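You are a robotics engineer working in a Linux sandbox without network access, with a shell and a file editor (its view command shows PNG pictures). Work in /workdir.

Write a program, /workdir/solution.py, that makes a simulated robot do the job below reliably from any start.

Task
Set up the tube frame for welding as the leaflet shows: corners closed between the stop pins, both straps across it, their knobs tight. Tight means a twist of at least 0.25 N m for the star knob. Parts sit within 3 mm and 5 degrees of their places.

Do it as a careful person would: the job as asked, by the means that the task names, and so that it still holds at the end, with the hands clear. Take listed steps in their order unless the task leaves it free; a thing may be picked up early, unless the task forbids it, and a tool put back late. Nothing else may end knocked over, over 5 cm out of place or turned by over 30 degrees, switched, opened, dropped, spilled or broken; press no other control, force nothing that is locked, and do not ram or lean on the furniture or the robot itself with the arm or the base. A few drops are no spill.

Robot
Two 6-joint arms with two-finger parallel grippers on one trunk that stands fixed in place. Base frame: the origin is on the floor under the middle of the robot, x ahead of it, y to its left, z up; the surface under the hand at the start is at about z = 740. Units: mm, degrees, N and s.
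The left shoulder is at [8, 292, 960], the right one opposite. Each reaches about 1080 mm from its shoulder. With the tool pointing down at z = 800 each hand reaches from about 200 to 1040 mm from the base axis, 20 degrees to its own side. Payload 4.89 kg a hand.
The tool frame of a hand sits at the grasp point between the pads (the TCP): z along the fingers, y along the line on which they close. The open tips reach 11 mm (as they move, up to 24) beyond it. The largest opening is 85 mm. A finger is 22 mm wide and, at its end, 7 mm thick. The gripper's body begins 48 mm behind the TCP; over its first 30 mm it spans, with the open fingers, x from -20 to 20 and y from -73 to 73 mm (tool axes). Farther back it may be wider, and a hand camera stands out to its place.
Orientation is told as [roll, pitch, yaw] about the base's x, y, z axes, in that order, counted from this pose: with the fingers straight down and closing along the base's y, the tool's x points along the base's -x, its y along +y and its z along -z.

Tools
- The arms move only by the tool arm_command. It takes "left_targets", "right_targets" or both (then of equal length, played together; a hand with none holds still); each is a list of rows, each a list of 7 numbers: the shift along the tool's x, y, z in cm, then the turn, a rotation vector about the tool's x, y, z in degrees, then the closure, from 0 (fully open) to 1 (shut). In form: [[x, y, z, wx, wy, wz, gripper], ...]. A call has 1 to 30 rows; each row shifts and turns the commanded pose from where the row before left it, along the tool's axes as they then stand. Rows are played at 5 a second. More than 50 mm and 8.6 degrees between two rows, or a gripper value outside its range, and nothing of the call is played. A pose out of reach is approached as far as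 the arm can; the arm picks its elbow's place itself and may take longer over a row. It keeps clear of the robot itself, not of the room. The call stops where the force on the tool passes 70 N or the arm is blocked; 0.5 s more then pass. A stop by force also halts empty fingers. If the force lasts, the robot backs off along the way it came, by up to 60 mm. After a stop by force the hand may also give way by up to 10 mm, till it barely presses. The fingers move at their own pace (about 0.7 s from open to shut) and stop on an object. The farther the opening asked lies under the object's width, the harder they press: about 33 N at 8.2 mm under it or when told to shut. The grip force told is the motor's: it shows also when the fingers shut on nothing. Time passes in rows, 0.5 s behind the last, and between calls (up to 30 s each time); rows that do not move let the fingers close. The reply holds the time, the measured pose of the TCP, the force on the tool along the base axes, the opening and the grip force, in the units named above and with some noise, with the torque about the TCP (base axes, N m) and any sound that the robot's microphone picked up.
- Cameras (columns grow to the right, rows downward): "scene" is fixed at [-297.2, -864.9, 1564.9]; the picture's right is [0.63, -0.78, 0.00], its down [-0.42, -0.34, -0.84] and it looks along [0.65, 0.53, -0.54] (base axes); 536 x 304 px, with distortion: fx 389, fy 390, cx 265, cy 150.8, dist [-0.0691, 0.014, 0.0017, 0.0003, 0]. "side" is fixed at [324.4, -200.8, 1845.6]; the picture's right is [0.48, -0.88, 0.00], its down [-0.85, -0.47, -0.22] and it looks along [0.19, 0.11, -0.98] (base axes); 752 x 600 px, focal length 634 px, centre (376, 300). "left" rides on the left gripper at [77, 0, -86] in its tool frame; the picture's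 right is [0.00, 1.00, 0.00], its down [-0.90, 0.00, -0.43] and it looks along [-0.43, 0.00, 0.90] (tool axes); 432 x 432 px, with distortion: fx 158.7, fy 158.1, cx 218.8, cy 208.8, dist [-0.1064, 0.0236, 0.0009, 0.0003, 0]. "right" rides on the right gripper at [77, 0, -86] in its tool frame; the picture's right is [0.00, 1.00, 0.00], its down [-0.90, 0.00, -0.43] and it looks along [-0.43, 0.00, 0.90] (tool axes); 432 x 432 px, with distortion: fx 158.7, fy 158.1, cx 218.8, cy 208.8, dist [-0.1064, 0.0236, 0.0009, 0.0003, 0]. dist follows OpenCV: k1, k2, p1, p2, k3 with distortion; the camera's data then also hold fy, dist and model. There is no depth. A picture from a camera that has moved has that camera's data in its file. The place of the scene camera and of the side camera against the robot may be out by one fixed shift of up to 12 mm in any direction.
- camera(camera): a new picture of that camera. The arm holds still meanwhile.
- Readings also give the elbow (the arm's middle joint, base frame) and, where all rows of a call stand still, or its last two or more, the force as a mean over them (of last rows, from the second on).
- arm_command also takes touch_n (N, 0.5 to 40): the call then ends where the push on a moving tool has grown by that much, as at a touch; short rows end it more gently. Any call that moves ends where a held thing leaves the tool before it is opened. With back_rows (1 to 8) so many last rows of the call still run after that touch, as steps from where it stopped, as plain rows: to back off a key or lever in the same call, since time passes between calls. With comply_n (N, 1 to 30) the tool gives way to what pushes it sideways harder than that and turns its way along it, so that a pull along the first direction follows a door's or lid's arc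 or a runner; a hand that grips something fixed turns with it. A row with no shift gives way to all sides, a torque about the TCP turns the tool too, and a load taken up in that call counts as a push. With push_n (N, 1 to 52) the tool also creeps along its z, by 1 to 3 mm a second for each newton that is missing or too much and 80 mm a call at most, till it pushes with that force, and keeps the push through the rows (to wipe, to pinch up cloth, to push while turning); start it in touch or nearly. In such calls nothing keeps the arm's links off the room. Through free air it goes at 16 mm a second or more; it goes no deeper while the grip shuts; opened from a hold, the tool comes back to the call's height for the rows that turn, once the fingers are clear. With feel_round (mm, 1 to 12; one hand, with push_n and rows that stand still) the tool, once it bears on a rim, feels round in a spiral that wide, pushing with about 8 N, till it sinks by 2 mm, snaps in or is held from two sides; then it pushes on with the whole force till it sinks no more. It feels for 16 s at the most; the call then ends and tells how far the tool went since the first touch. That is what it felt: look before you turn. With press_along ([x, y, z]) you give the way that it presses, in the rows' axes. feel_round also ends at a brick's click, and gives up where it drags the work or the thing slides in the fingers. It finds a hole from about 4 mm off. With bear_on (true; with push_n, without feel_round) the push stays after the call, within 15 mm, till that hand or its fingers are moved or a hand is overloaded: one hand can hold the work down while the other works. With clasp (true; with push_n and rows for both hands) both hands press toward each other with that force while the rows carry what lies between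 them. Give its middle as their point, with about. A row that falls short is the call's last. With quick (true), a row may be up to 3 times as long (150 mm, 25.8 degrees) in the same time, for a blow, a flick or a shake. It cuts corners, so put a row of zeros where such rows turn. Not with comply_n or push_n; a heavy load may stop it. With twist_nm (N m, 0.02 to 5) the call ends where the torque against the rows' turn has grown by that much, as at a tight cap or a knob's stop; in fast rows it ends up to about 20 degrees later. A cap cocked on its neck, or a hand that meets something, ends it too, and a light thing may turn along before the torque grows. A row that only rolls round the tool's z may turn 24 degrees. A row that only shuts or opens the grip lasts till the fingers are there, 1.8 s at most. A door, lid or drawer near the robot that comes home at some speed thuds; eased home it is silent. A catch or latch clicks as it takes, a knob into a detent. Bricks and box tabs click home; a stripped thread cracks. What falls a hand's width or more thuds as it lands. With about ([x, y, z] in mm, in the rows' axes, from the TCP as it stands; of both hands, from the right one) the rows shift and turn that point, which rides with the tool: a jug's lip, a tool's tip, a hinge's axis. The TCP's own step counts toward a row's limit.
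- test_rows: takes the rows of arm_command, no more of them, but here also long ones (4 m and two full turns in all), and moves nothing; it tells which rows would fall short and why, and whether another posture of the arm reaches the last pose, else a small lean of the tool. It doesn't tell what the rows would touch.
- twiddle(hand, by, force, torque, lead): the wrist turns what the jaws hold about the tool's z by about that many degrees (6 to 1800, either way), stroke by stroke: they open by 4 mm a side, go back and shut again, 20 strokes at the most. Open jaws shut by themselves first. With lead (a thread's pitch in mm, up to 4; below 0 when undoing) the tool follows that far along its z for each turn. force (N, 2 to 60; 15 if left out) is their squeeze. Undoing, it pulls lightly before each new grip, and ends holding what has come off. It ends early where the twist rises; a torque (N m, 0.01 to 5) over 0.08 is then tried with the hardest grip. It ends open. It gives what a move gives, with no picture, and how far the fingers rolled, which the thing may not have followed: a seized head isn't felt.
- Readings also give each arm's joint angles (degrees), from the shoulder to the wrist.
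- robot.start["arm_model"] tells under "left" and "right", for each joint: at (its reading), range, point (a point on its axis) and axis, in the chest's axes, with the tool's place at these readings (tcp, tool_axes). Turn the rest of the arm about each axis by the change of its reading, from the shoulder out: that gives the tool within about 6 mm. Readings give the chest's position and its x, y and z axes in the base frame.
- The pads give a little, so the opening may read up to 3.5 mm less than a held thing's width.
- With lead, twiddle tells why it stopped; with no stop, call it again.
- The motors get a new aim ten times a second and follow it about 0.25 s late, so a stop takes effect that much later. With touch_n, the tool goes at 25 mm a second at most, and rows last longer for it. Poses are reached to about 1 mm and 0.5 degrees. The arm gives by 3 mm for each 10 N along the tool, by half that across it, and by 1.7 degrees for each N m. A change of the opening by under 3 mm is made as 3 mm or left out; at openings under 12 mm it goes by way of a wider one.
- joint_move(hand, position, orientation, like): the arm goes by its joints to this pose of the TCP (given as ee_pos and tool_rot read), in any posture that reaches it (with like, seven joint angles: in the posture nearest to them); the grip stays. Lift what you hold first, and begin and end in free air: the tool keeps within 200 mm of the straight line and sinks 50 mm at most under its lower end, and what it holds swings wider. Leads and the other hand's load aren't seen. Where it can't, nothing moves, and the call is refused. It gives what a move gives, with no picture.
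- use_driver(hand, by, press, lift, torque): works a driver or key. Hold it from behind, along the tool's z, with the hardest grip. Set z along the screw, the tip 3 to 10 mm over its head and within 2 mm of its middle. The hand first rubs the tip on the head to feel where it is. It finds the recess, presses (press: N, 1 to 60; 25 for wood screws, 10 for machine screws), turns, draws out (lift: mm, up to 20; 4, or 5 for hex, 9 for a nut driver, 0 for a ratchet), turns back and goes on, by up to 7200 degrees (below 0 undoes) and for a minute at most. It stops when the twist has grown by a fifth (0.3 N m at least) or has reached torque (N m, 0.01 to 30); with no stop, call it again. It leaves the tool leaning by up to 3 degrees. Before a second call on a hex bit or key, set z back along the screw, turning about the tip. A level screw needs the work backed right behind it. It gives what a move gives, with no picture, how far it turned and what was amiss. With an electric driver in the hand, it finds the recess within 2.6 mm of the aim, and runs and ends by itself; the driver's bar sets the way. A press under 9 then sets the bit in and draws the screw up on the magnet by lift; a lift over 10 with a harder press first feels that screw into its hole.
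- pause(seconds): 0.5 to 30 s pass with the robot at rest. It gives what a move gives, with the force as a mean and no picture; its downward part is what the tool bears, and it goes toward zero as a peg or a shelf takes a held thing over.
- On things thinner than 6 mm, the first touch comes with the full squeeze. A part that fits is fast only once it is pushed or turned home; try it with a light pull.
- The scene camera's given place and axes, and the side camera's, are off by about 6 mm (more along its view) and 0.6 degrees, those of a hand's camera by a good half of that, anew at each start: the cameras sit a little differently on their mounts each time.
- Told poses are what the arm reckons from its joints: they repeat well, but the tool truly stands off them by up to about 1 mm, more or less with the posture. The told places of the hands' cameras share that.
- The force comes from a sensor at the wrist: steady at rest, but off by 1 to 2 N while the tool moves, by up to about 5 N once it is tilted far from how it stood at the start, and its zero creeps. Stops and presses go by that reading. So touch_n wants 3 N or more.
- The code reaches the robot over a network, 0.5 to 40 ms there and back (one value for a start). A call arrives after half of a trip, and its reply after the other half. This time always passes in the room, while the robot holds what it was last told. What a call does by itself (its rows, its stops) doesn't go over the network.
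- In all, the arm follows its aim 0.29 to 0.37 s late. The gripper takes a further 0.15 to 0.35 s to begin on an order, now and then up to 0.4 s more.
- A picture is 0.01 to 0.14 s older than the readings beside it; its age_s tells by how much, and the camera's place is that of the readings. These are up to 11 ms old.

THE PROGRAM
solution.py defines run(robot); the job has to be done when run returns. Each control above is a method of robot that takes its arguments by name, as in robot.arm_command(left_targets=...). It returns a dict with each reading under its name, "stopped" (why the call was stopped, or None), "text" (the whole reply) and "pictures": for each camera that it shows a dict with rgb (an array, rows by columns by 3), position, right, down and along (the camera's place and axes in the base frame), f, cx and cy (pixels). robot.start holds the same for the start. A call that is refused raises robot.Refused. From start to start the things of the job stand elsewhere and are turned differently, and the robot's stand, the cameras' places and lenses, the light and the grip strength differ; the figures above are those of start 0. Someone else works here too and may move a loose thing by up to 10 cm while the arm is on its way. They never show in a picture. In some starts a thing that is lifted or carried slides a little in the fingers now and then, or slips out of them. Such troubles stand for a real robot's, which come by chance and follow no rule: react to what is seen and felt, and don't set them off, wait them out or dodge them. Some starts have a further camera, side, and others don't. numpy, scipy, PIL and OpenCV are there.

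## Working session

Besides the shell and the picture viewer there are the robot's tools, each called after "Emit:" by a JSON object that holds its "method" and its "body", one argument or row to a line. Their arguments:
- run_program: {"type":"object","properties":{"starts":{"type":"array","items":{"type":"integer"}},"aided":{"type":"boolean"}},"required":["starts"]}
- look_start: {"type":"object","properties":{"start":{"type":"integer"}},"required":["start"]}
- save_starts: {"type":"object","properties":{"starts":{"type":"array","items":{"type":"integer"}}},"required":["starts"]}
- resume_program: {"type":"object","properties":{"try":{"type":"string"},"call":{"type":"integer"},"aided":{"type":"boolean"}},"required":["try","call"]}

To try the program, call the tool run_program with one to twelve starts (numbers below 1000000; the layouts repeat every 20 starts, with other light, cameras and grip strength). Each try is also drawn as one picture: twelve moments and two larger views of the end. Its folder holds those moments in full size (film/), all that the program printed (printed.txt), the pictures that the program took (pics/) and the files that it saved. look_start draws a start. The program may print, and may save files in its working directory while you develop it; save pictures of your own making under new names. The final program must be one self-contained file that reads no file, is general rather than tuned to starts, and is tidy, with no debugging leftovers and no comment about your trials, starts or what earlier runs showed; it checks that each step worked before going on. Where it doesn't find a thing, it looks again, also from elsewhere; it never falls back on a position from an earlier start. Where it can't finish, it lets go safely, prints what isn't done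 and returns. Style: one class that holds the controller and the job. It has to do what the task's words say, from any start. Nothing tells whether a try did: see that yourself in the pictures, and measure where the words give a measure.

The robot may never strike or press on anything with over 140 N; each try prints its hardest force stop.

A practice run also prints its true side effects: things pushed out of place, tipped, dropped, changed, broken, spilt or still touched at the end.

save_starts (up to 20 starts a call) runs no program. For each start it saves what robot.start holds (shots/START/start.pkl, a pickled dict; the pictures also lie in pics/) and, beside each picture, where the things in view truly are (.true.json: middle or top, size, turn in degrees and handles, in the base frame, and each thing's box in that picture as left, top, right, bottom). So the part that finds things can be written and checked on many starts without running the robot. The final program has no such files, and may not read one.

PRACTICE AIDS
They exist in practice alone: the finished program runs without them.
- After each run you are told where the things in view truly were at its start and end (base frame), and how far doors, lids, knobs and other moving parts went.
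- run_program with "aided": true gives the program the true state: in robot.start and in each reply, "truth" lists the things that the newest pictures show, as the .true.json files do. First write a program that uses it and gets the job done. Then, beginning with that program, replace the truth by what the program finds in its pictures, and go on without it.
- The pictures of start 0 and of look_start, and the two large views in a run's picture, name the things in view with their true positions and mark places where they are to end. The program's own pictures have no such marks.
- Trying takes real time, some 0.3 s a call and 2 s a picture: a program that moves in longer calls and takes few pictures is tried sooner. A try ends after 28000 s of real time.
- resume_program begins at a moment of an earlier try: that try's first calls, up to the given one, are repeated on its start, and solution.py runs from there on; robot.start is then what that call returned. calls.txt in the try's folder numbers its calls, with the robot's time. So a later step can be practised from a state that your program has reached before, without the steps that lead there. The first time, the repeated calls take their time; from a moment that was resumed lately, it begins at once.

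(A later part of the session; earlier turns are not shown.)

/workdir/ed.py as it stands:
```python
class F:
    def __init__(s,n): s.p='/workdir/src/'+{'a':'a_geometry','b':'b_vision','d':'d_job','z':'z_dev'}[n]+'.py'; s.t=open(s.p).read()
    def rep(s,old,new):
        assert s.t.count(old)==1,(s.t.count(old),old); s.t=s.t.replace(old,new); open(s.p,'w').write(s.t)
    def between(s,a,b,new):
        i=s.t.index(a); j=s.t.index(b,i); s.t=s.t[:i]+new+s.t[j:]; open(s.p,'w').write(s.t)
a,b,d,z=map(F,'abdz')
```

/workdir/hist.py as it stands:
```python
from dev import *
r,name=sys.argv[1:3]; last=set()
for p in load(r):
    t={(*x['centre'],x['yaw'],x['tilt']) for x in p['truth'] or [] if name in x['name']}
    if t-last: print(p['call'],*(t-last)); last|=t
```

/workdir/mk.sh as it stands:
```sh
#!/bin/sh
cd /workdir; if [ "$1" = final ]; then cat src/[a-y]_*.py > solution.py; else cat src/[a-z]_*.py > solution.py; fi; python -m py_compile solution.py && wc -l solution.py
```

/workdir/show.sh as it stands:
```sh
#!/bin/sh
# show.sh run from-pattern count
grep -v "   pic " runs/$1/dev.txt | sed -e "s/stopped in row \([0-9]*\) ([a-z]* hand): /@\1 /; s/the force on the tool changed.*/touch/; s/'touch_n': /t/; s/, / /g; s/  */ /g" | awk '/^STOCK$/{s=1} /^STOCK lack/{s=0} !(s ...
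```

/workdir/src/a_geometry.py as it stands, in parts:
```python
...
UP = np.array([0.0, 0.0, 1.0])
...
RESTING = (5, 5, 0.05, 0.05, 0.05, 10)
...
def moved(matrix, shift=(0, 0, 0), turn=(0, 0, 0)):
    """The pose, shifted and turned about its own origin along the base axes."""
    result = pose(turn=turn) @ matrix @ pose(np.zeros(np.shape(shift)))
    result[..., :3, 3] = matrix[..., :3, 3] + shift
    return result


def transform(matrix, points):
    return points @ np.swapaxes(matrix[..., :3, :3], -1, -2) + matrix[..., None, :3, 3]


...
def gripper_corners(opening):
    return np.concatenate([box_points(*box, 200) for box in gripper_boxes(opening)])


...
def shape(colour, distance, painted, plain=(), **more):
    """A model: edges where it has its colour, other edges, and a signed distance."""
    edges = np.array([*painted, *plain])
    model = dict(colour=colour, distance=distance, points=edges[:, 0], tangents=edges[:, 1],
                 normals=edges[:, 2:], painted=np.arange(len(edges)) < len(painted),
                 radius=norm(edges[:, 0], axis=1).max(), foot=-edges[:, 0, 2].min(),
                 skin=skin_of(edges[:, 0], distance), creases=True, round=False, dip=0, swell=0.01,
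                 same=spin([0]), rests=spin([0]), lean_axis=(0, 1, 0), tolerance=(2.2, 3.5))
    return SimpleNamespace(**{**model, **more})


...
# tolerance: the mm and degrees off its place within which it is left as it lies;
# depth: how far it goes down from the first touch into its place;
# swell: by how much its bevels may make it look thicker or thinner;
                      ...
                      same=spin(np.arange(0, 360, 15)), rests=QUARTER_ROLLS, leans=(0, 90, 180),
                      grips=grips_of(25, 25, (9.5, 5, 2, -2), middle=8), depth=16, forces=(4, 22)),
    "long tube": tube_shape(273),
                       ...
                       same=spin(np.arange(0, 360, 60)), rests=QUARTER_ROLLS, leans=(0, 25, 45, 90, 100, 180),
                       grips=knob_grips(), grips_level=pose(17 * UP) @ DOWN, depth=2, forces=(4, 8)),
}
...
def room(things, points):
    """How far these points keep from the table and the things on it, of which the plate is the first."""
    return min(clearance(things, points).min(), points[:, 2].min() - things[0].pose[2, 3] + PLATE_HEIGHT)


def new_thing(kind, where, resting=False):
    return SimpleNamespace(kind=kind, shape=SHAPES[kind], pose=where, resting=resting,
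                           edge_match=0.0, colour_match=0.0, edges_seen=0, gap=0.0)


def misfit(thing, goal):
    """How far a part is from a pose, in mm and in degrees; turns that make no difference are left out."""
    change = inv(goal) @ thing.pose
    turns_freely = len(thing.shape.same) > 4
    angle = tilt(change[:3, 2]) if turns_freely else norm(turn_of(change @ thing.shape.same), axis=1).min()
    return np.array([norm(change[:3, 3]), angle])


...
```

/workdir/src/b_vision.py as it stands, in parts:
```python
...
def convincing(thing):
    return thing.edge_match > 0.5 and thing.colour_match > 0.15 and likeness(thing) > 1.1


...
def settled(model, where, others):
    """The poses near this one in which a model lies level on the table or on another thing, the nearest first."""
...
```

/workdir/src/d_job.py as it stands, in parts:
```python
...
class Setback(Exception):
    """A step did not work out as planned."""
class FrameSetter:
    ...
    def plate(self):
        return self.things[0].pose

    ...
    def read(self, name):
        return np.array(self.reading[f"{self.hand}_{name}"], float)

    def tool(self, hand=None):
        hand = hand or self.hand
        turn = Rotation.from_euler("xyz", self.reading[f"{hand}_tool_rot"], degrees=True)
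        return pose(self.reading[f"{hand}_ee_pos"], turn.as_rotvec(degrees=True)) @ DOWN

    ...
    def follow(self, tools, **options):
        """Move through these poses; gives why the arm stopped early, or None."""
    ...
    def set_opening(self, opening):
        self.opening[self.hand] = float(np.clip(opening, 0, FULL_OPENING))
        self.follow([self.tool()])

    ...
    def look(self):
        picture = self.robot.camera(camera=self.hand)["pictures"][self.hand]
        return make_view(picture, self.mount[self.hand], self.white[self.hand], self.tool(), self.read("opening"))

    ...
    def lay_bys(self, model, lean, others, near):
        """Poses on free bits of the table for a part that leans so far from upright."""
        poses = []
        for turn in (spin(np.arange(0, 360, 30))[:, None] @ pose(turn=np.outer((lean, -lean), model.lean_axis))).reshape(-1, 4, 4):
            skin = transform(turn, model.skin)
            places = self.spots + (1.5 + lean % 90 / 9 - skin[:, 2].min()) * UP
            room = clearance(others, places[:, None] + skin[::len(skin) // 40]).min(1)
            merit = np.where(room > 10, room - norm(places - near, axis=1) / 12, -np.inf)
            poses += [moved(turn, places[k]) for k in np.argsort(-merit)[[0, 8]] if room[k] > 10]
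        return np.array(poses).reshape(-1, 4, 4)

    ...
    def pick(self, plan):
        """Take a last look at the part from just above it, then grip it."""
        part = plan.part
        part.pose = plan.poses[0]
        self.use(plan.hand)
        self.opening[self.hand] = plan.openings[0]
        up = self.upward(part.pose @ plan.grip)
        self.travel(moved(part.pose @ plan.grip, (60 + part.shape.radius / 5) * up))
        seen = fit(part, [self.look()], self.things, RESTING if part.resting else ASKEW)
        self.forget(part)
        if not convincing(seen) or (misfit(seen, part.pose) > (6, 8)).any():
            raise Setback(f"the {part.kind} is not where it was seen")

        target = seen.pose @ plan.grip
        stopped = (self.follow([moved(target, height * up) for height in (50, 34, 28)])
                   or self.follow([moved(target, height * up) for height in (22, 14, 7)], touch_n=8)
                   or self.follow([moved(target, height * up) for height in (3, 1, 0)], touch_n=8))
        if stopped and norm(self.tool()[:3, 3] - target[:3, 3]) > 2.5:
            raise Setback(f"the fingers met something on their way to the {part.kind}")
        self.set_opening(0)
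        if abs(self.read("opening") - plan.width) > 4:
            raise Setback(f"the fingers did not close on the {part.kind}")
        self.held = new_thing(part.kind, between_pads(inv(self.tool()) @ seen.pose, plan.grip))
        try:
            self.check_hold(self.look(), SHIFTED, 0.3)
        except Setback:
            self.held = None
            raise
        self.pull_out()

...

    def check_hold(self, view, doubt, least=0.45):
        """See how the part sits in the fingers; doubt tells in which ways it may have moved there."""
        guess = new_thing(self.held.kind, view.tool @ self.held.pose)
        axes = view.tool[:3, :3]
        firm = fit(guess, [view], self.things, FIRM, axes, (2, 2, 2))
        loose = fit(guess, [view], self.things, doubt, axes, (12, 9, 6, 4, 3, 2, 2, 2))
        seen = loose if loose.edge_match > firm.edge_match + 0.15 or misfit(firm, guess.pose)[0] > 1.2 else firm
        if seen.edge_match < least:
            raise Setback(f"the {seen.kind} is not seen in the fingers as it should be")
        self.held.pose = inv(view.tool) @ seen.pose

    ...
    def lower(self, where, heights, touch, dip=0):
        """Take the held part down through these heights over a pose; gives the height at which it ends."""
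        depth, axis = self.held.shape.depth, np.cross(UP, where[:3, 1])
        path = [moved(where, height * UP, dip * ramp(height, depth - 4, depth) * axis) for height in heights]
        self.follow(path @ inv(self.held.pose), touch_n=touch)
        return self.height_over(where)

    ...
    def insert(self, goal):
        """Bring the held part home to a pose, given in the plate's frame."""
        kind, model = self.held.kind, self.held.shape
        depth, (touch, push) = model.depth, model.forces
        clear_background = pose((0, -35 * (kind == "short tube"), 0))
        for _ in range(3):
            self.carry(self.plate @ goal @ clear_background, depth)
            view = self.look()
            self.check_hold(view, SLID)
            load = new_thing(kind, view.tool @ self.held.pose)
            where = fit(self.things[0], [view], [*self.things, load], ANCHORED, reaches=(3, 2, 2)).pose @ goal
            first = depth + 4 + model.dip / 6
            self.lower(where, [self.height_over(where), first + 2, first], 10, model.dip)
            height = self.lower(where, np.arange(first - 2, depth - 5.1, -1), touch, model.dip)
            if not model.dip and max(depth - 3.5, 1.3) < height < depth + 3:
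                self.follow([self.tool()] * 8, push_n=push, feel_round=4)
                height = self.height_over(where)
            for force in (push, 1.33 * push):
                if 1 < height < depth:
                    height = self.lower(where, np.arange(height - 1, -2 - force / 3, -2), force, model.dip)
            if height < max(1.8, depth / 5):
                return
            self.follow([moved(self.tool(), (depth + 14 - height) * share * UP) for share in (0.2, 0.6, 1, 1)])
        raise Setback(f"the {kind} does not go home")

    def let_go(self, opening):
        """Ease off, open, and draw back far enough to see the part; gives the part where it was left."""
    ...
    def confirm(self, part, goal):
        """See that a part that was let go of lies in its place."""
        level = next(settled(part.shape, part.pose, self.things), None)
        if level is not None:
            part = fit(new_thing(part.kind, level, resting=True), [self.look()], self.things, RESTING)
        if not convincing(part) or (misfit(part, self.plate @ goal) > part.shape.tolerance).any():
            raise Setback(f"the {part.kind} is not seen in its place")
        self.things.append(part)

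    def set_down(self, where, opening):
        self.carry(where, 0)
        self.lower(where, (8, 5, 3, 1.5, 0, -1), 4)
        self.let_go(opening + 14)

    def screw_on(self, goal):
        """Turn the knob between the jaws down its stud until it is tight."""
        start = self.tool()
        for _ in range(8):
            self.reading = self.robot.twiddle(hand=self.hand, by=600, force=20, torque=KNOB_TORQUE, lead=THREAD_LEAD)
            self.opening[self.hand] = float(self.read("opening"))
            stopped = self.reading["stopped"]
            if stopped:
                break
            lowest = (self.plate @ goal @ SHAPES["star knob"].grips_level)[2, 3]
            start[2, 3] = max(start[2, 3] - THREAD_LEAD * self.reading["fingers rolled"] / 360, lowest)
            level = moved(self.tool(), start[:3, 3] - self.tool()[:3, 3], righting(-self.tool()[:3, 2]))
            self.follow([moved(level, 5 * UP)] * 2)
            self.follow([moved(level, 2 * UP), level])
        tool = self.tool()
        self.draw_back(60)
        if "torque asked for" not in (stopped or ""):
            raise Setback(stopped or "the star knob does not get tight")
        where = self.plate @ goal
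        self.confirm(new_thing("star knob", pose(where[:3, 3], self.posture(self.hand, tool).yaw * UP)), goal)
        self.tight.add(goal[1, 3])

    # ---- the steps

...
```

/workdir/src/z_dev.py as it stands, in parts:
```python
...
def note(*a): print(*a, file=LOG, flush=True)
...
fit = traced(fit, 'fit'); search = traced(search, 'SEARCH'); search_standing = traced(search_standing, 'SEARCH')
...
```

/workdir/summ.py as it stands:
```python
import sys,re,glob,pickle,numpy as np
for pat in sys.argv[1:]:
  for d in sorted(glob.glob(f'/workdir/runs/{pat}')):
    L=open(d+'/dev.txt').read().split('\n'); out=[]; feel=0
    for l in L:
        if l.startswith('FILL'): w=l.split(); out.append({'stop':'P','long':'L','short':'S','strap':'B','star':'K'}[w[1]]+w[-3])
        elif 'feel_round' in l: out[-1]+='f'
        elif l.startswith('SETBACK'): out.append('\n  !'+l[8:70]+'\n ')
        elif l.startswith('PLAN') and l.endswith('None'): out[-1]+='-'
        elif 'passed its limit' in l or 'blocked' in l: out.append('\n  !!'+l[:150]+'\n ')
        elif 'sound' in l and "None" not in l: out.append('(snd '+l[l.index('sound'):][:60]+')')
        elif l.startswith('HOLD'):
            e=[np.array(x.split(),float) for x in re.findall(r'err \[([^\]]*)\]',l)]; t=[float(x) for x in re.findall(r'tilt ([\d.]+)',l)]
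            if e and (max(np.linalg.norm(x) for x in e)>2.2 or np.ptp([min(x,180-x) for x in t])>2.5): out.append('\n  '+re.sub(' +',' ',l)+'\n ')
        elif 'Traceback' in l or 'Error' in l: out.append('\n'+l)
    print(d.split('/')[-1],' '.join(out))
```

```bash
cd /workdir && cat > e.py <<'E'
from ed import *
d.rep('SHIFTED, 0.3)','SHIFTED)'); d.rep('view, doubt, least=0.45)','view, doubt)'); d.rep('seen.edge_match < least:','seen.edge_match < seen.shape.least_match:')
a.rep('tolerance=(2.2, 3.5))','tolerance=(2.2, 3.5), least_match=0.53)')
a.rep('depth=16, forces=(4, 22))','depth=16, forces=(4, 22), least_match=0.33)')
a.rep('depth=2, forces=(4, 8))','depth=2, forces=(4, 8), least_match=0.42)')
a.rep('# depth: how far','# least_match: the share of its edges that has to show while it is in the fingers;\n# depth: how far')
d.rep('push_n=push, feel_round=4','push_n=min(push, 18), feel_round=4')
d.rep('(1.5 + lean % 90 / 9 - skin[:, 2].min())','(0.5 - skin[:, 2].min())')
d.rep('''        self.lower(where, (8, 5, 3, 1.5, 0, -1), 4)
        self.let_go(opening + 14)''','''        self.lower(where, (8, 5, 3, 1.5, 0, -1.5), 4)
        wider = [wide for wide in range(opening, opening + 15)
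                 if room(self.things, transform(self.tool(), gripper_corners(wide))) > 0]
        self.let_go(max(wider, default=opening))''')
d.rep('''        level = next(settled(part.shape, part.pose, self.things), None)
        if level is not None:
            part = fit(new_thing(part.kind, level, resting=True), [self.look()], self.things, RESTING)
        if not convincing(part) or (misfit(part, self.plate @ goal) >''','''        where = self.plate @ goal
        level = next(settled(part.shape, moved(part.pose, (where - part.pose)[2, 3] * UP), self.things), None)
        if level is not None:
            part = fit(new_thing(part.kind, level, resting=True), [self.look()], self.things, RESTING)
        if not convincing(part) or (misfit(part, where) >''')
E
python e.py; ./mk.sh; echo "014_start9 186" > resume.txt
```

```text
1529 solution.py
```

Emit:
{"method": "resume_program", "body": {
  "try": "014_start9",
  "call": 186,
  "aided": true
}}

```text
start 9: the program ran to its end; ended at 970 s after 168 calls; force stops 0; side effects: none; picture: runs/015_start9/film.png
truly, at the start (base frame, mm): stop pin middle [525.0, -232.0, 766.0], turned -90.0 degrees; stop pin middle [525.0, -290.0, 766.0], turned -90.0 degrees; stop pin middle [525.0, -348.0, 766.0], turned -90.0 degrees; stop pin middle [585.0, -232.0, 766.0], turned -90.0 degrees; stop pin middle [585.0, -290.0, 766.0], turned -90.0 degrees; stop pin middle [585.0, -348.0, 766.0], turned -90.0 degrees; long mitered tube middle [591.0, 222.0, 752.0], turned -9.0 degrees; short mitered tube middle [675.0, 395.0, 752.0], turned -179.0 degrees; long mitered tube middle [597.0, 317.0, 752.0], turned 1.0 degrees; short mitered tube middle [577.0, 460.0, 752.0], turned -3.0 degrees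; clamp strap middle [656.0, -321.0, 745.0], turned -79.0 degrees; clamp strap middle [728.0, -244.0, 745.0], turned -92.0 degrees; star knob middle [804.0, -244.0, 751.0], turned -75.0 degrees; star knob middle [910.0, -238.0, 751.0], turned -36.0 degrees
truly, at the end (base frame, mm): stop pin middle [665.0, 160.0, 776.0], turned -73.0 degrees; stop pin middle [765.0, -90.0, 776.0], turned -71.0 degrees; stop pin middle [565.0, -90.0, 776.0], turned -64.0 degrees; stop pin middle [765.0, 110.0, 776.0], turned -72.0 degrees; stop pin middle [565.0, 110.0, 776.0], turned -56.0 degrees; stop pin middle [665.0, -140.0, 776.0], turned -69.0 degrees; long mitered tube middle [740.0, 10.0, 784.0], turned 90.0 degrees; short mitered tube middle [666.0, 134.0, 784.0], turned 180.0 degrees; long mitered tube middle [591.0, 10.0, 784.0], turned -90.0 degrees; short mitered tube middle [665.0, -115.0, 784.0], turned 0.0 degrees; clamp strap middle [665.0, -40.0, 802.0], turned -1.0 degrees; clamp strap middle [665.0, 60.0, 802.0], turned 180.0 degrees; star knob middle [665.0, 60.0, 818.0], turned -30.0 degrees; star knob middle [665.0, -40.0, 818.0], turned -91.0 degrees
The frame is set up and both knobs are tight.
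```

```bash
cd /workdir && python summ.py '015_*'; python hist.py 015_start9 long; ./show.sh 015_start9 "FILL" 22 | cut -c1-140
```

```text
015_start9 L186--- L205 S220 S236 B258f B275f K296 K319
190 (740.0, 11.0, 784.0, 90.0, 0) (597.0, 284.0, 752.0, 1.0, 90)
195 (597.0, 284.0, 753.0, 1.0, 90)
201 (634.0, 257.0, 752.0, 0.0, 0)
212 (633.0, 258.0, 753.0, 0.0, 0)
214 (591.0, 10.0, 830.0, -90.0, 0)
220 (591.0, 10.0, 784.0, -90.0, 0)
252 (740.0, 10.0, 784.0, 90.0, 0)
FILL long tube [-74.3 0. ] after call 186 cpu 1
PLAN 0.0s None
PLAN 0.1s None
PLAN 0.1s None
 test every row is in reach
 test every row is in reach
PLAN 0.1s ('left' 18.4 array([ 0. 28.44 0. ]) [(0.0 1.0) (52.0 -0.0)] [36 36])
 c 189 t340 l [596.9 283.8 868.4] [-0.1 -0.1 1.0] F [1.1 -0.7 -1.5] T [0.11 0.15 0.0] op 36.0 
 fit long tube [596.5 284. 752.69] yaw 0.7 tilt 90.0 R e0.94 c0.95 n46 | err [-0.5 0. 0.69] yaw 1.0 tilt 90
 c 191 t341 l [596.1 283.5 808.9] [-0.1 0.0 0.5] F [1.1 0.1 -0.6] T [0.0 0.14 0.01] op 36.0 
 c 192 t343 l {t8} [596.5 284.2 788.3] [-0.1 0.0 0.5] F [0.5 0.1 -0.4] T [-0.01 0.06 0.01] op 36.0 
 c 193 t344 l {t8} [596.4 284.0 781.2] [0.3 0.3 1.0] F [0.5 -0.4 -0.9] T [0.05 0.06 0.01] op 36.0 
 c 194 t345 l [596.3 284.0 781.2] [0.2 0.3 0.9] F [1.1 -0.1 -0.6] T [0.05 0.39 0.0] op 24.8 
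 fit long tube [596.37 284.48 752.69] yaw 0.8 tilt 90.2 e0.82 c0.86 n36 | err [-0.63 0.48 -0.31] yaw 1.0 tilt 90
 fit long tube [596.34 284.37 752.69] yaw 0.8 tilt 90.2 e0.75 c0.86 n38 | err [-0.66 0.37 -0.31] yaw 1.0 tilt 90
HOLD long tube guess err [-0.5 0.1 -0.31] yaw 1.0 tilt 90 tilt 90.2 => chosen err [-0.63 0.48 -0.31] tilt 90.2
 c 196 t348 l [634.4 266.1 796.3] [-51.9 0.0 0.0] F [0.2 0.8 -5.4] T [-0.15 0.02 -0.02] op 24.8 
 c 197 t351 l {t4} [633.2 264.9 775.1] [-52.2 0.3 0.0] F [-0.3 0.2 -2.0] T [-0.09 -0.11 -0.07] op 24.8 
 c 198 t352 l [633.1 265.2 774.2] [-52.2 0.3 -0.1] F [-0.1 1.0 -0.1] T [-0.15 -0.02 0.0] op 37.6 
 c 199 t354 l [633.4 333.5 828.3] [-52.2 0.3 0.0] F [-0.7 0.5 -1.0] T [-0.18 -0.07 0.04] op 37.6 
 c 200 t356 l [644.1 342.7 912.4] [0.1 0.0 -0.2] F [0.3 0.0 -0.8] T [0.0 0.05 0.01] op 85.2 
 c 202 t359 l [763.8 243.1 911.9] [0.1 0.0 -0.2] F [0.7 -0.1 -1.6] T [0.01 0.09 0.01] op 85.2 
 c 204 t361 l [643.9 143.2 912.4] [0.1 0.0 0.2] F [1.5 0.3 -0.7] T [-0.03 0.21 0.01] op 85.2 
```

```bash
cd /workdir && cat > hook.py <<'E'
class Dev(Dev):
    drops = None
    def carry(s, where, lift):
        if s.drops is None: s.drops = Counter(); s.luck = np.random.default_rng(int(abs(s.plate[:3, 3]).sum() * 100))
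        kind = s.held.kind
        chance, most = {'stop pin': (.4, 2), 'long tube': (.15, 1), 'short tube': (.25, 1), 'strap': (.5, 1), 'star knob': (.6, 1)}[kind]
        if s.resumed or not lift or s.drops[kind] >= most or s.luck.random() > chance: return super().carry(where, lift)
        s.drops[kind] += 1
        def part_way(tools, **o):
            del s.follow
            s.follow(tools[:s.luck.integers(3, max(4, len(tools) - 2))]); note('DROP'); s.held = None; s.set_opening(s.read('opening') + 12); s.set_opening(0)
            raise Setback(f'the {kind} was dropped for a test')
        s.follow = part_way
        return super().carry(where, lift)
E
./mk.sh
```

```text
1529 solution.py
```

Emit:
{"method": "run_program", "body": {
  "starts": [8,10,11,13,14,15],
  "aided": true
}}

```text
start 8: the program ran to its end; ended at 596 s after 396 calls; force stops 0; side effects: none; picture: runs/016_start8/film.png
truly, at the start (base frame, mm): stop pin middle [575.0, -232.0, 766.0], turned -90.0 degrees; stop pin middle [575.0, -290.0, 766.0], turned -90.0 degrees; stop pin middle [575.0, -348.0, 766.0], turned -90.0 degrees; stop pin middle [635.0, -232.0, 766.0], turned -90.0 degrees; stop pin middle [635.0, -290.0, 766.0], turned -90.0 degrees; stop pin middle [635.0, -348.0, 766.0], turned -90.0 degrees; long mitered tube middle [672.0, 214.0, 752.0], turned 4.0 degrees; short mitered tube middle [644.0, 350.0, 752.0], turned 171.0 degrees; long mitered tube middle [738.0, 278.0, 752.0], turned 3.0 degrees; short mitered tube middle [702.0, 467.0, 752.0], turned 13.0 degrees; clamp strap middle [728.0, -269.0, 745.0], turned -87.0 degrees; clamp strap middle [778.0, -326.0, 745.0], turned -88.0 degrees; star knob middle [877.0, -246.0, 751.0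], turned -99.0 degrees; star knob middle [845.0, -352.0, 751.0], turned -64.0 degrees
truly, at the end (base frame, mm): stop pin middle [715.0, 160.0, 776.0], turned -41.0 degrees; stop pin middle [615.0, 110.0, 776.0], turned -69.0 degrees; stop pin middle [615.0, -90.0, 776.0], turned -62.0 degrees; stop pin middle [815.0, 110.0, 776.0], turned 64.0 degrees; stop pin middle [815.0, -90.0, 776.0], turned -71.0 degrees; stop pin middle [715.0, -140.0, 776.0], turned -62.0 degrees; long mitered tube middle [672.0, 214.0, 752.0], turned 4.0 degrees; short mitered tube middle [644.0, 350.0, 752.0], turned 171.0 degrees; long mitered tube middle [676.0, 304.0, 752.0], turned 3.0 degrees; short mitered tube middle [702.0, 467.0, 752.0], turned 13.0 degrees; clamp strap middle [728.0, -269.0, 745.0], turned -87.0 degrees; clamp strap middle [778.0, -326.0, 745.0], turned -88.0 degrees; star knob middle [877.0, -246.0, 751.0], turned -99.0 degrees; star knob middle [845.0, -352.0, 751.0], turned -64.0 degrees
Placing a stop pin: the stop pin was dropped for a test.
Placing a stop pin: the stop pin was dropped for a test.
Placing a long tube: the fingers met something on their way to the long tube.
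Placing a long tube: the fingers met something on their way to the long tube.
Placing a long tube: the fingers met something on their way to the long tube.
Placing a long tube: the fingers met something on their way to the long tube.
Placing a long tube: the fingers met something on their way to the long tube.
Placing a long tube: the fingers met something on their way to the long tube.
Placing a long tube: the fingers met something on their way to the long tube.
Placing a long tube: the fingers met something on their way to the long tube.
Placing a long tube: the fingers met something on their way to the long tube.
Giving up: a long tube could not be placed.
Not done: the long tube at (74, 0) on the plate.
Not done: the long tube at (-74, 0) on the plate.
Not done: the short tube at (0, -124) on the plate.
Not done: the short tube at (0, 124) on the plate.
Not done: the strap at (0, 50) on the plate.
Not done: the strap at (0, -50) on the plate.
Not done: the star knob at (0, 50) on the plate.
Not done: the star knob at (0, -50) on the plate.

start 10: the program ran to its end; ended at 273 s after 127 calls; force stops 0; side effects: none; picture: runs/016_start10/film.png
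truly, at the start (base frame, mm): stop pin middle [575.0, -282.0, 766.0], turned -90.0 degrees; stop pin middle [575.0, -340.0, 766.0], turned -90.0 degrees; stop pin middle [575.0, -398.0, 766.0], turned -90.0 degrees; stop pin middle [635.0, -282.0, 766.0], turned -90.0 degrees; stop pin middle [635.0, -340.0, 766.0], turned -90.0 degrees; stop pin middle [635.0, -398.0, 766.0], turned -90.0 degrees; long mitered tube middle [680.0, 168.0, 752.0], turned 9.0 degrees; short mitered tube middle [675.0, 311.0, 752.0], turned 166.0 degrees; long mitered tube middle [661.0, 237.0, 752.0], turned -1.0 degrees; short mitered tube middle [791.0, 451.0, 752.0], turned -65.0 degrees; clamp strap middle [706.0, -315.0, 745.0], turned -87.0 degrees; clamp strap middle [766.0, -309.0, 745.0], turned -100.0 degrees; star knob middle [842.0, -268.0, 751.0], turned -90.0 degrees; star knob middle [837.0, -412.0, 751.0], turned -91.0 degrees
truly, at the end (base frame, mm): stop pin middle [575.0, -282.0, 766.0], turned -90.0 degrees; stop pin middle [575.0, -340.0, 766.0], turned -90.0 degrees; stop pin middle [575.0, -398.0, 766.0], turned -90.0 degrees; stop pin middle [726.0, -115.0, 785.0], turned -26.0 degrees; stop pin middle [635.0, -340.0, 766.0], turned -90.0 degrees; stop pin middle [635.0, -398.0, 766.0], turned -90.0 degrees; long mitered tube middle [680.0, 168.0, 752.0], turned 9.0 degrees; short mitered tube middle [675.0, 311.0, 752.0], turned 166.0 degrees; long mitered tube middle [661.0, 237.0, 752.0], turned -1.0 degrees; short mitered tube middle [791.0, 451.0, 752.0], turned -65.0 degrees; clamp strap middle [706.0, -315.0, 745.0], turned -87.0 degrees; clamp strap middle [766.0, -309.0, 745.0], turned -100.0 degrees; star knob middle [842.0, -268.0, 751.0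], turned -90.0 degrees; star knob middle [837.0, -412.0, 751.0], turned -91.0 degrees
Placing a stop pin: the stop pin was dropped for a test.
Placing a stop pin: the fingers did not close on the stop pin.
Giving up: a stop pin could not be placed.
Not done: the stop pin at (100, 100) on the plate.
Not done: the stop pin at (0, 150) on the plate.
Not done: the stop pin at (-100, 100) on the plate.
Not done: the stop pin at (100, -100) on the plate.
Not done: the stop pin at (0, -150) on the plate.
Not done: the stop pin at (-100, -100) on the plate.
Not done: the long tube at (74, 0) on the plate.
Not done: the long tube at (-74, 0) on the plate.
Not done: the short tube at (0, -124) on the plate.
Not done: the short tube at (0, 124) on the plate.
Not done: the strap at (0, 50) on the plate.
Not done: the strap at (0, -50) on the plate.
Not done: the star knob at (0, 50) on the plate.
Not done: the star knob at (0, -50) on the plate.

start 11: the program ran to its end; ended at 820 s after 470 calls; force stops 0; side effects: none; picture: runs/016_start11/film.png
truly, at the start (base frame, mm): stop pin middle [575.0, -382.0, 766.0], turned -90.0 degrees; stop pin middle [575.0, -440.0, 766.0], turned -90.0 degrees; stop pin middle [575.0, -498.0, 766.0], turned -90.0 degrees; stop pin middle [635.0, -382.0, 766.0], turned -90.0 degrees; stop pin middle [635.0, -440.0, 766.0], turned -90.0 degrees; stop pin middle [635.0, -498.0, 766.0], turned -90.0 degrees; long mitered tube middle [658.0, 72.0, 752.0], turned -3.0 degrees; short mitered tube middle [646.0, 211.0, 752.0], turned -170.0 degrees; long mitered tube middle [737.0, 141.0, 752.0], turned 0.0 degrees; short mitered tube middle [609.0, 314.0, 752.0], turned 18.0 degrees; clamp strap middle [721.0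, -428.0, 745.0], turned -98.0 degrees; clamp strap middle [784.0, -441.0, 745.0], turned -96.0 degrees; star knob middle [848.0, -371.0, 751.0], turned -102.0 degrees; star knob middle [853.0, -461.0, 751.0], turned 162.0 degrees
truly, at the end (base frame, mm): stop pin middle [715.0, 10.0, 776.0], turned -62.0 degrees; stop pin middle [815.0, -240.0, 776.0], turned -71.0 degrees; stop pin middle [615.0, -240.0, 776.0], turned -72.0 degrees; stop pin middle [815.0, -40.0, 776.0], turned 18.0 degrees; stop pin middle [615.0, -40.0, 776.0], turned -58.0 degrees; stop pin middle [715.0, -290.0, 776.0], turned -66.0 degrees; long mitered tube middle [790.0, -140.0, 784.0], turned 90.0 degrees; short mitered tube middle [715.0, -16.0, 784.0], turned 0.0 degrees; long mitered tube middle [640.0, -140.0, 784.0], turned -90.0 degrees; short mitered tube middle [716.0, -264.0, 784.0], turned 0.0 degrees; clamp strap middle [715.0, -90.0, 802.0], turned -180.0 degrees; clamp strap middle [715.0, -190.0, 802.0], turned 179.0 degrees; star knob middle [674.0, -137.0, 783.0], turned 64.0 degrees; star knob middle [853.0, -461.0, 751.0], turned 162.0 degrees
Placing a stop pin: the stop pin was dropped for a test.
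Placing a stop pin: the stop pin was dropped for a test.
Placing a long tube: the fingers met something on their way to the long tube.
Placing a short tube: the short tube was dropped for a test.
Placing a star knob: the star knob was dropped for a test.
Placing a star knob: the fingers met something on their way to the star knob.
Placing a star knob: the fingers met something on their way to the star knob.
Placing a star knob: the fingers met something on their way to the star knob.
Placing a star knob: the fingers met something on their way to the star knob.
Placing a star knob: the fingers met something on their way to the star knob.
Placing a star knob: the fingers met something on their way to the star knob.
Placing a star knob: the fingers met something on their way to the star knob.
Placing a star knob: the fingers met something on their way to the star knob.
Giving up: a star knob could not be placed.
Not done: the star knob at (0, 50) on the plate.
Not done: the star knob at (0, -50) on the plate.

start 13: the program ran to its end; ended at 1073 s after 445 calls; force stops 0; side effects: none; picture: runs/016_start13/film.png
truly, at the start (base frame, mm): stop pin middle [475.0, -232.0, 766.0], turned -90.0 degrees; stop pin middle [475.0, -290.0, 766.0], turned -90.0 degrees; stop pin middle [475.0, -348.0, 766.0], turned -90.0 degrees; stop pin middle [535.0, -232.0, 766.0], turned -90.0 degrees; stop pin middle [535.0, -290.0, 766.0], turned -90.0 degrees; stop pin middle [535.0, -348.0, 766.0], turned -90.0 degrees; long mitered tube middle [617.0, 225.0, 752.0], turned 7.0 degrees; short mitered tube middle [587.0, 352.0, 752.0], turned -178.0 degrees; long mitered tube middle [572.0, 288.0, 752.0], turned 1.0 degrees; short mitered tube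 middle [580.0, 455.0, 752.0], turned 158.0 degrees; clamp strap middle [590.0, -301.0, 745.0], turned -90.0 degrees; clamp strap middle [647.0, -264.0, 745.0], turned -87.0 degrees; star knob middle [717.0, -219.0, 751.0], turned -77.0 degrees; star knob middle [717.0, -290.0, 751.0], turned 44.0 degrees
truly, at the end (base frame, mm): stop pin middle [715.0, 110.0, 776.0], turned -71.0 degrees; stop pin middle [515.0, 110.0, 776.0], turned -65.0 degrees; stop pin middle [715.0, -90.0, 776.0], turned -80.0 degrees; stop pin middle [515.0, -90.0, 776.0], turned 134.0 degrees; stop pin middle [615.0, 160.0, 776.0], turned -63.0 degrees; stop pin middle [615.0, -140.0, 776.0], turned -73.0 degrees; long mitered tube middle [690.0, 11.0, 784.0], turned 90.0 degrees; short mitered tube middle [615.0, -115.0, 784.0], turned 0.0 degrees; long mitered tube middle [540.0, 10.0, 784.0], turned -90.0 degrees; short mitered tube middle [615.0, 134.0, 784.0], turned -180.0 degrees; clamp strap middle [615.0, -40.0, 802.0], turned 0.0 degrees; clamp strap middle [615.0, 60.0, 802.0], turned 0.0 degrees; star knob middle [615.0, 60.0, 818.0], turned -94.0 degrees; star knob middle [615.0, -40.0, 818.0], turned 87.0 degrees
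Placing a stop pin: the stop pin was dropped for a test.
Placing a stop pin: the stop pin was dropped for a test.
Placing a strap: the strap was dropped for a test.
Placing a strap: the strap slipped out of the fingers.
Placing a star knob: the star knob was dropped for a test.
The frame is set up and both knobs are tight.

start 14: the program ran to its end; ended at 630 s after 502 calls; force stops 0; side effects: none; picture: runs/016_start14/film.png
truly, at the start (base frame, mm): stop pin middle [575.0, -182.0, 766.0], turned -90.0 degrees; stop pin middle [575.0, -240.0, 766.0], turned -90.0 degrees; stop pin middle [575.0, -298.0, 766.0], turned -90.0 degrees; stop pin middle [635.0, -182.0, 766.0], turned -90.0 degrees; stop pin middle [635.0, -240.0, 766.0], turned -90.0 degrees; stop pin middle [635.0, -298.0, 766.0], turned -90.0 degrees; long mitered tube middle [682.0, 263.0, 752.0], turned 5.0 degrees; short mitered tube middle [711.0, 413.0, 752.0], turned 179.0 degrees; long mitered tube middle [726.0, 367.0, 752.0], turned 1.0 degrees; short mitered tube middle [619.0, 544.0, 752.0], turned 51.0 degrees; clamp strap middle [701.0, -232.0, 745.0], turned -99.0 degrees; clamp strap middle [764.0, -225.0, 745.0], turned -92.0 degrees; star knob middle [844.0, -153.0, 751.0], turned -74.0 degrees; star knob middle [886.0, -255.0, 751.0], turned 8.0 degrees
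truly, at the end (base frame, mm): stop pin middle [715.0, 210.0, 776.0], turned -58.0 degrees; stop pin middle [615.0, -40.0, 776.0], turned -101.0 degrees; stop pin middle [815.0, -40.0, 776.0], turned -61.0 degrees; stop pin middle [815.0, 160.0, 776.0], turned -76.0 degrees; stop pin middle [615.0, 160.0, 776.0], turned -76.0 degrees; stop pin middle [715.0, -90.0, 776.0], turned -73.0 degrees; long mitered tube middle [682.0, 264.0, 752.0], turned 5.0 degrees; short mitered tube middle [711.0, 413.0, 752.0], turned 179.0 degrees; long mitered tube middle [789.0, 61.0, 784.0], turned 90.0 degrees; short mitered tube middle [619.0, 544.0, 752.0], turned 51.0 degrees; clamp strap middle [701.0, -232.0, 745.0], turned -99.0 degrees; clamp strap middle [764.0, -225.0, 745.0], turned -92.0 degrees; star knob middle [844.0, -153.0, 751.0], turned -74.0 degrees; star knob middle [886.0, -255.0, 751.0], turned 8.0 degrees
Placing a stop pin: the stop pin was dropped for a test.
Placing a stop pin: the stop pin was dropped for a test.
Placing a long tube: the long tube slipped out of the fingers.
Placing a long tube: the fingers met something on their way to the long tube.
Placing a long tube: the fingers met something on their way to the long tube.
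Placing a long tube: the fingers met something on their way to the long tube.
Placing a long tube: the fingers met something on their way to the long tube.
Placing a long tube: the fingers met something on their way to the long tube.
Placing a long tube: the fingers met something on their way to the long tube.
Placing a long tube: the fingers met something on their way to the long tube.
Placing a long tube: the fingers met something on their way to the long tube.
Placing a long tube: the fingers met something on their way to the long tube.
Giving up: a long tube could not be placed.
Not done: the long tube at (-74, 0) on the plate.
Not done: the short tube at (0, -124) on the plate.
Not done: the short tube at (0, 124) on the plate.
Not done: the strap at (0, 50) on the plate.
Not done: the strap at (0, -50) on the plate.
Not done: the star knob at (0, 50) on the plate.
Not done: the star knob at (0, -50) on the plate.

start 15: the program ran to its end; ended at 1198 s after 618 calls; force stops 0; side effects: none; picture: runs/016_start15/film.png
truly, at the start (base frame, mm): stop pin middle [575.0, -282.0, 766.0], turned -90.0 degrees; stop pin middle [575.0, -340.0, 766.0], turned -90.0 degrees; stop pin middle [575.0, -398.0, 766.0], turned -90.0 degrees; stop pin middle [635.0, -282.0, 766.0], turned -90.0 degrees; stop pin middle [635.0, -340.0, 766.0], turned -90.0 degrees; stop pin middle [635.0, -398.0, 766.0], turned -90.0 degrees; long mitered tube middle [676.0, 167.0, 752.0], turned 4.0 degrees; short mitered tube middle [595.0, 324.0, 752.0], turned 175.0 degrees; long mitered tube middle [733.0, 266.0, 752.0], turned 1.0 degrees; short mitered tube middle [630.0, 418.0, 752.0], turned 26.0 degrees; clamp strap middle [704.0, -354.0, 745.0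], turned -98.0 degrees; clamp strap middle [781.0, -330.0, 745.0], turned -97.0 degrees; star knob middle [892.0, -199.0, 751.0], turned -99.0 degrees; star knob middle [910.0, -276.0, 751.0], turned -88.0 degrees
truly, at the end (base frame, mm): stop pin middle [715.0, 110.0, 776.0], turned -50.0 degrees; stop pin middle [815.0, -140.0, 776.0], turned -84.0 degrees; stop pin middle [615.0, -140.0, 776.0], turned -62.0 degrees; stop pin middle [815.0, 60.0, 776.0], turned -74.0 degrees; stop pin middle [615.0, 60.0, 776.0], turned -57.0 degrees; stop pin middle [715.0, -190.0, 776.0], turned -73.0 degrees; long mitered tube middle [790.0, -41.0, 784.0], turned 90.0 degrees; short mitered tube middle [715.0, -164.0, 784.0], turned 180.0 degrees; long mitered tube middle [640.0, -40.0, 784.0], turned -90.0 degrees; short mitered tube middle [716.0, 84.0, 784.0], turned 180.0 degrees; clamp strap middle [715.0, -90.0, 802.0], turned 180.0 degrees; clamp strap middle [715.0, 10.0, 802.0], turned 179.0 degrees; star knob middle [715.0, 10.0, 818.0], turned -95.0 degrees; star knob middle [715.0, -90.0, 818.0], turned -155.0 degrees
Placing a stop pin: the stop pin was dropped for a test.
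Placing a stop pin: the stop pin was dropped for a test.
Placing a stop pin: the fingers did not close on the stop pin.
Placing a stop pin: the stop pin is not seen in its place.
Placing a stop pin: the fingers met something on their way to the stop pin.
Placing a short tube: the short tube was dropped for a test.
Placing a strap: the strap was dropped for a test.
The frame is set up and both knobs are tight.
```

```bash
cd /workdir && python summ.py '016_*' | cut -c1-200 | tr -d '\n' | sed 's/016_/\n016_/g; s/  */ /g; s/was dropped for a test/DROP/g'
```

```text
016_start10 P52 !the stop pin DROP P70 !the fingers did not close on the stop pin P84--- P90--- P96--- P102--- P108--- P114--- P120---
016_start11 P52 !the stop pin DROP P70 !the stop pin DROP P88f P127f P142 P158 P174 P190f L211 !the fingers met something on their way to the long tube L222 L237 S252 !the short tube DROP S271--- S289 S305 L326- B326f B341f K363 !the star knob DROP K381 !the fingers met something on their way to the star knob K392 !the fingers met something on their way to the star knob K403 !the fingers met something on their way to the star knob K414 !the fingers met something on their way to the star knob K425 !the fingers met something on their way to the star knob K436 !the fingers met something on their way to the star knob K447 !the fingers met something on their way to the star knob K458 !the fingers met something on their way to the star knob 
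016_start13 P52 !the stop pin DROP P70-- P96 !the stop pin DROP P114f P129 HOLD stop pin guess err [-0.13 -0.15 2.28] yaw -63.0 tilt 1 tilt 0.5 => chosen err [-0.75 0.27 2.28] tilt 0.5 f P148f P163 P179 P195 L230 L245 S260 S277 B298 !the strap DROP B316f B331 !the strap slipped out of the fingers B347 HOLD strap guess err [-0.52 0.16 0.11] yaw 0.0 tilt 180 tilt 0.3 => chosen err [-1.81 0.22 1.9 ] tilt 0.7 HOLD strap guess err [-1.61 -0.37 2.31] yaw 0.0 tilt 179 tilt 0.3 => chosen err [ 0.03 -0.55 0.67] tilt 0.5 f K373 K397 !the star knob DROP K415
016_start14 P52 !the stop pin DROP P72 P89 P105 !the stop pin DROP P123 P139 P155 HOLD stop pin guess err [-0.44 -0.62 2.82] yaw -74.0 tilt 0 tilt 0.3 => chosen err [-1.47 -0.65 2.81] tilt 0.3 f P174 L352 !the long tube slipped out of the fingers L368---- L387 L402 !the fingers met something on their way to the long tube L413 !the fingers met something on their way to the long tube L424 !the fingers met something on their way to the long tube L435 !the fingers met something on their way to the long tube L446 !the fingers met something on their way to the long tube L457 !the fingers met something on their way to the long tube L468 !the fingers met something on their way to the long tube L479 !the fingers met something on their way to the long tube L490 !the fingers met something on their way to the long tube 
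016_start15 P52f P67 !the stop pin DROP P85 !the stop pin DROP P103 !the fingers did not close on the stop pin P117f !the stop pin is not seen in its place P193 HOLD stop pin guess err [0.01 0.4 1.66] yaw -134.0 tilt 85 tilt 90.0 => chosen err [0. 0.28 1.61] tilt 90.0 HOLD stop pin guess err [-1.47 1.08 0.51] yaw -123.0 tilt 5 tilt 0.3 => chosen err [-1.29 0.82 1.04] tilt 0.3 f P250f P265f P280 P296 P318 !the fingers met something on their way to the stop pin P331 HOLD stop pin guess err [-0.12 1.02 -0.72] yaw -134.0 tilt 81 tilt 78.0 => chosen err [ 0.25 1.44 -0.78] tilt 78.0 HOLD stop pin guess err [-1.12 0.07 0.72] yaw -53.0 tilt 3 tilt 0.1 => chosen err [-0.93 -0.23 0.71] tilt 0.1 f L406 L421 S436 !the short tube DROP S454--- S472 S487 B510f B526 !the strap DROP B544f K565 K588
016_start8 P52 !the stop pin DROP P109 HOLD stop pin guess err [-0.08 0.29 0.02] yaw -69.0 tilt 56 tilt 45.0 => chosen err [-0.4 0.64 0.02] tilt 45.0 HOLD stop pin guess err [ 0.23 -0.5 0.32] yaw 64.0 tilt 11 tilt 0.3 => chosen err [ 0.28 -0.37 0.05] tilt 10.8 P193 !the stop pin DROP P211 P227 P243f P259f P274f L295 !the fingers met something on their way to the long tube L307 !the fingers met something on their way to the long tube L318 !the fingers met something on their way to the long tube L329 !the fingers met something on their way to the long tube L340 !the fingers met something on their way to the long tube L351 !the fingers met something on their way to the long tube L362 !the fingers met something on their way to the long tube L373 !the fingers met something on their way to the long tube L384 !the fingers met something on their way to the long tube 
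```

```bash
cd /workdir && ./show.sh 016_start8 "after call 295" 26 | grep -v "op 85"| cut -c1-150; ./show.sh 016_start14 "after call 413" 16 | grep -v "op 85" | cut -c1-150;  ./show.sh 016_start11 "after call 211" 7 | cut -c1-150; python hist.py 016_start11 long
```

```text
FILL long tube [74.3 0. ] after call 295 cpu 68
PLAN 0.0s ('right' 8.2 array([ 0. 0. 14.94]) [(0.0 4.0) (0.0 90.0)] [36 36])
 c 296 t420 r [671.2 213.6 854.5] [-0.2 0.0 3.8] F [0.7 -0.2 0.7] T [0.04 0.1 0.01] op 35.7 
 fit long tube [672.77 213.51 752.4 ] yaw 3.7 tilt 0.0 R e0.97 c0.94 n40 | err [ 0.77 -0.49 0.4 ] yaw 4.0 tilt 0
 c 298 t422 r [673.0 213.3 794.9] [0.3 0.0 3.8] F [0.4 -0.2 0.2] T [0.02 0.07 0.01] op 35.7 
 c 299 t423 r {t8} [673.0 213.8 788.1] [-0.3 0.1 3.8] F [0.3 -0.7 0.8] T [0.08 0.1 0.0] op 35.7 @3 touch
SETBACK the fingers met something on their way to the long tube
RECOVER after call 299
 c 300 t424 r [672.8 213.9 828.3] [-0.2 0.0 3.8] F [0.9 -0.7 -0.2] T [0.09 0.12 0.0] op 35.7 
 c 301 t430 r [499.9 -560.6 1029.0] [0.1 -0.1 0.0] F [0.9 -0.2 -0.2] T [0.02 0.13 0.0] op 35.7 
STOCK
 SEARCH long tube [672.19 213.61 752.4 ] yaw 3.9 tilt 0.0 R e0.88 c0.70 n122 | err [ 0.19 -0.39 0.4 ] yaw 4.0 tilt 0
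STOCK lacking [] gaps []
FILL long tube [74.3 0. ] after call 307 cpu 74
PLAN 0.0s ('left' 6.4 array([ 0. 0. 14.94]) [(0.0 3.0) (0.0 90.0)] [36 36])
 c 308 t447 l [738.4 279.2 854.2] [0.1 -0.1 2.8] F [-0.8 -0.1 0.8] T [0.02 -0.1 -0.01] op 35.7 
 fit long tube [738.91 278.41 752.44] yaw 3.0 tilt 0.0 R e1.00 c0.95 n40 | err [0.91 0.41 0.44] yaw 3.0 tilt 0
 c 310 t449 l [739.2 277.8 796.3] [0.1 -0.2 3.3] F [-0.6 0.0 0.5] T [-0.01 -0.08 0.01] op 35.7 
 c 311 t450 l {t8} [739.2 278.3 788.4] [-0.2 0.3 2.8] F [-0.7 -0.7 2.2] T [-0.03 -0.11 0.0] op 35.7 @3 touch
SETBACK the fingers met something on their way to the long tube
RECOVER after call 311
 c 312 t451 l [738.8 278.5 827.5] [-0.3 0.3 2.8] F [-0.8 0.2 -0.6] T [-0.06 -0.11 -0.01] op 36.1 
FILL long tube [-74.3 0. ] after call 413 cpu 75
PLAN 0.0s ('left' 7.4 array([ 0. 0. 14.94]) [(0.0 5.0) (0.0 -90.0)] [36 36])
 c 414 t468 l [680.8 263.6 854.8] [-0.1 -0.2 5.3] F [0.0 -0.1 0.3] T [0.0 0.0 -0.01] op 35.7 
 fit long tube [681.83 263.75 752.26] yaw 5.2 tilt 0.0 R e0.90 c0.95 n40 | err [-0.17 -0.25 0.26] yaw 5.0 tilt 0
 c 416 t469 l [681.5 263.8 795.1] [0.2 0.1 5.3] F [-0.3 0.2 0.0] T [-0.03 -0.06 0.0] op 35.7 
 c 417 t470 l {t8} [682.3 263.5 788.7] [-0.2 0.2 5.2] F [-0.6 1.0 0.9] T [-0.09 -0.02 -0.02] op 35.7 @3 touch
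SETBACK the fingers met something on their way to the long tube
RECOVER after call 417
 c 418 t472 l [682.0 263.2 828.9] [0.0 0.1 5.2] F [-0.3 0.1 -0.6] T [-0.03 -0.06 -0.04] op 35.7 
STOCK
 SEARCH long tube [681.62 263.81 752.26] yaw 5.2 tilt 0.0 R e0.93 c0.69 n119 | err [-0.38 -0.19 0.26] yaw 5.0 tilt 0
STOCK lacking [] gaps []
FILL long tube [-74.3 0. ] after call 424 cpu 82
PLAN 0.0s ('left' 7.4 array([ 0. 0. 14.94]) [(0.0 5.0) (0.0 -90.0)] [36 36])
FILL long tube [74.3 0. ] after call 211 cpu 42
PLAN 0.0s ('right' 5.7 array([ 0. 0. 14.94]) [(0.0 -3.0) (0.0 90.0)] [36 36])
 c 212 t350 r [657.9 72.3 854.6] [0.0 -0.3 -2.7] F [-0.1 1.0 -0.4] T [-0.15 0.01 0.02] op 35.5 
 fit long tube [658.7 71.88 752.56] yaw -3.1 tilt 0.0 R e0.94 c0.95 n40 | err [ 0.7 -0.12 0.56] yaw -3.0 tilt 0
 c 214 t351 r [658.7 71.8 795.6] [0.2 0.1 -3.2] F [0.2 0.7 -0.9] T [-0.09 0.04 0.01] op 35.5 
 c 215 t353 r {t8} [659.0 72.2 787.9] [-0.1 0.4 -3.2] F [-0.4 -0.5 1.1] T [-0.04 -0.02 0.02] op 35.5 @3 touch
SETBACK the fingers met something on their way to the long tube
RECOVER after call 215
3 (737.0, 141.0, 752.0, 0.0, 0) (658.0, 72.0, 752.0, -3.0, 0)
218 (747.0, 82.0, 752.0, -3.0, 0)
229 (747.0, 82.0, 753.0, -3.0, 0)
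231 (790.0, -140.0, 829.0, 90.0, 0)
237 (790.0, -140.0, 784.0, 90.0, 0)
246 (641.0, -141.0, 830.0, -90.0, 0)
252 (640.0, -140.0, 784.0, -90.0, 0)
```

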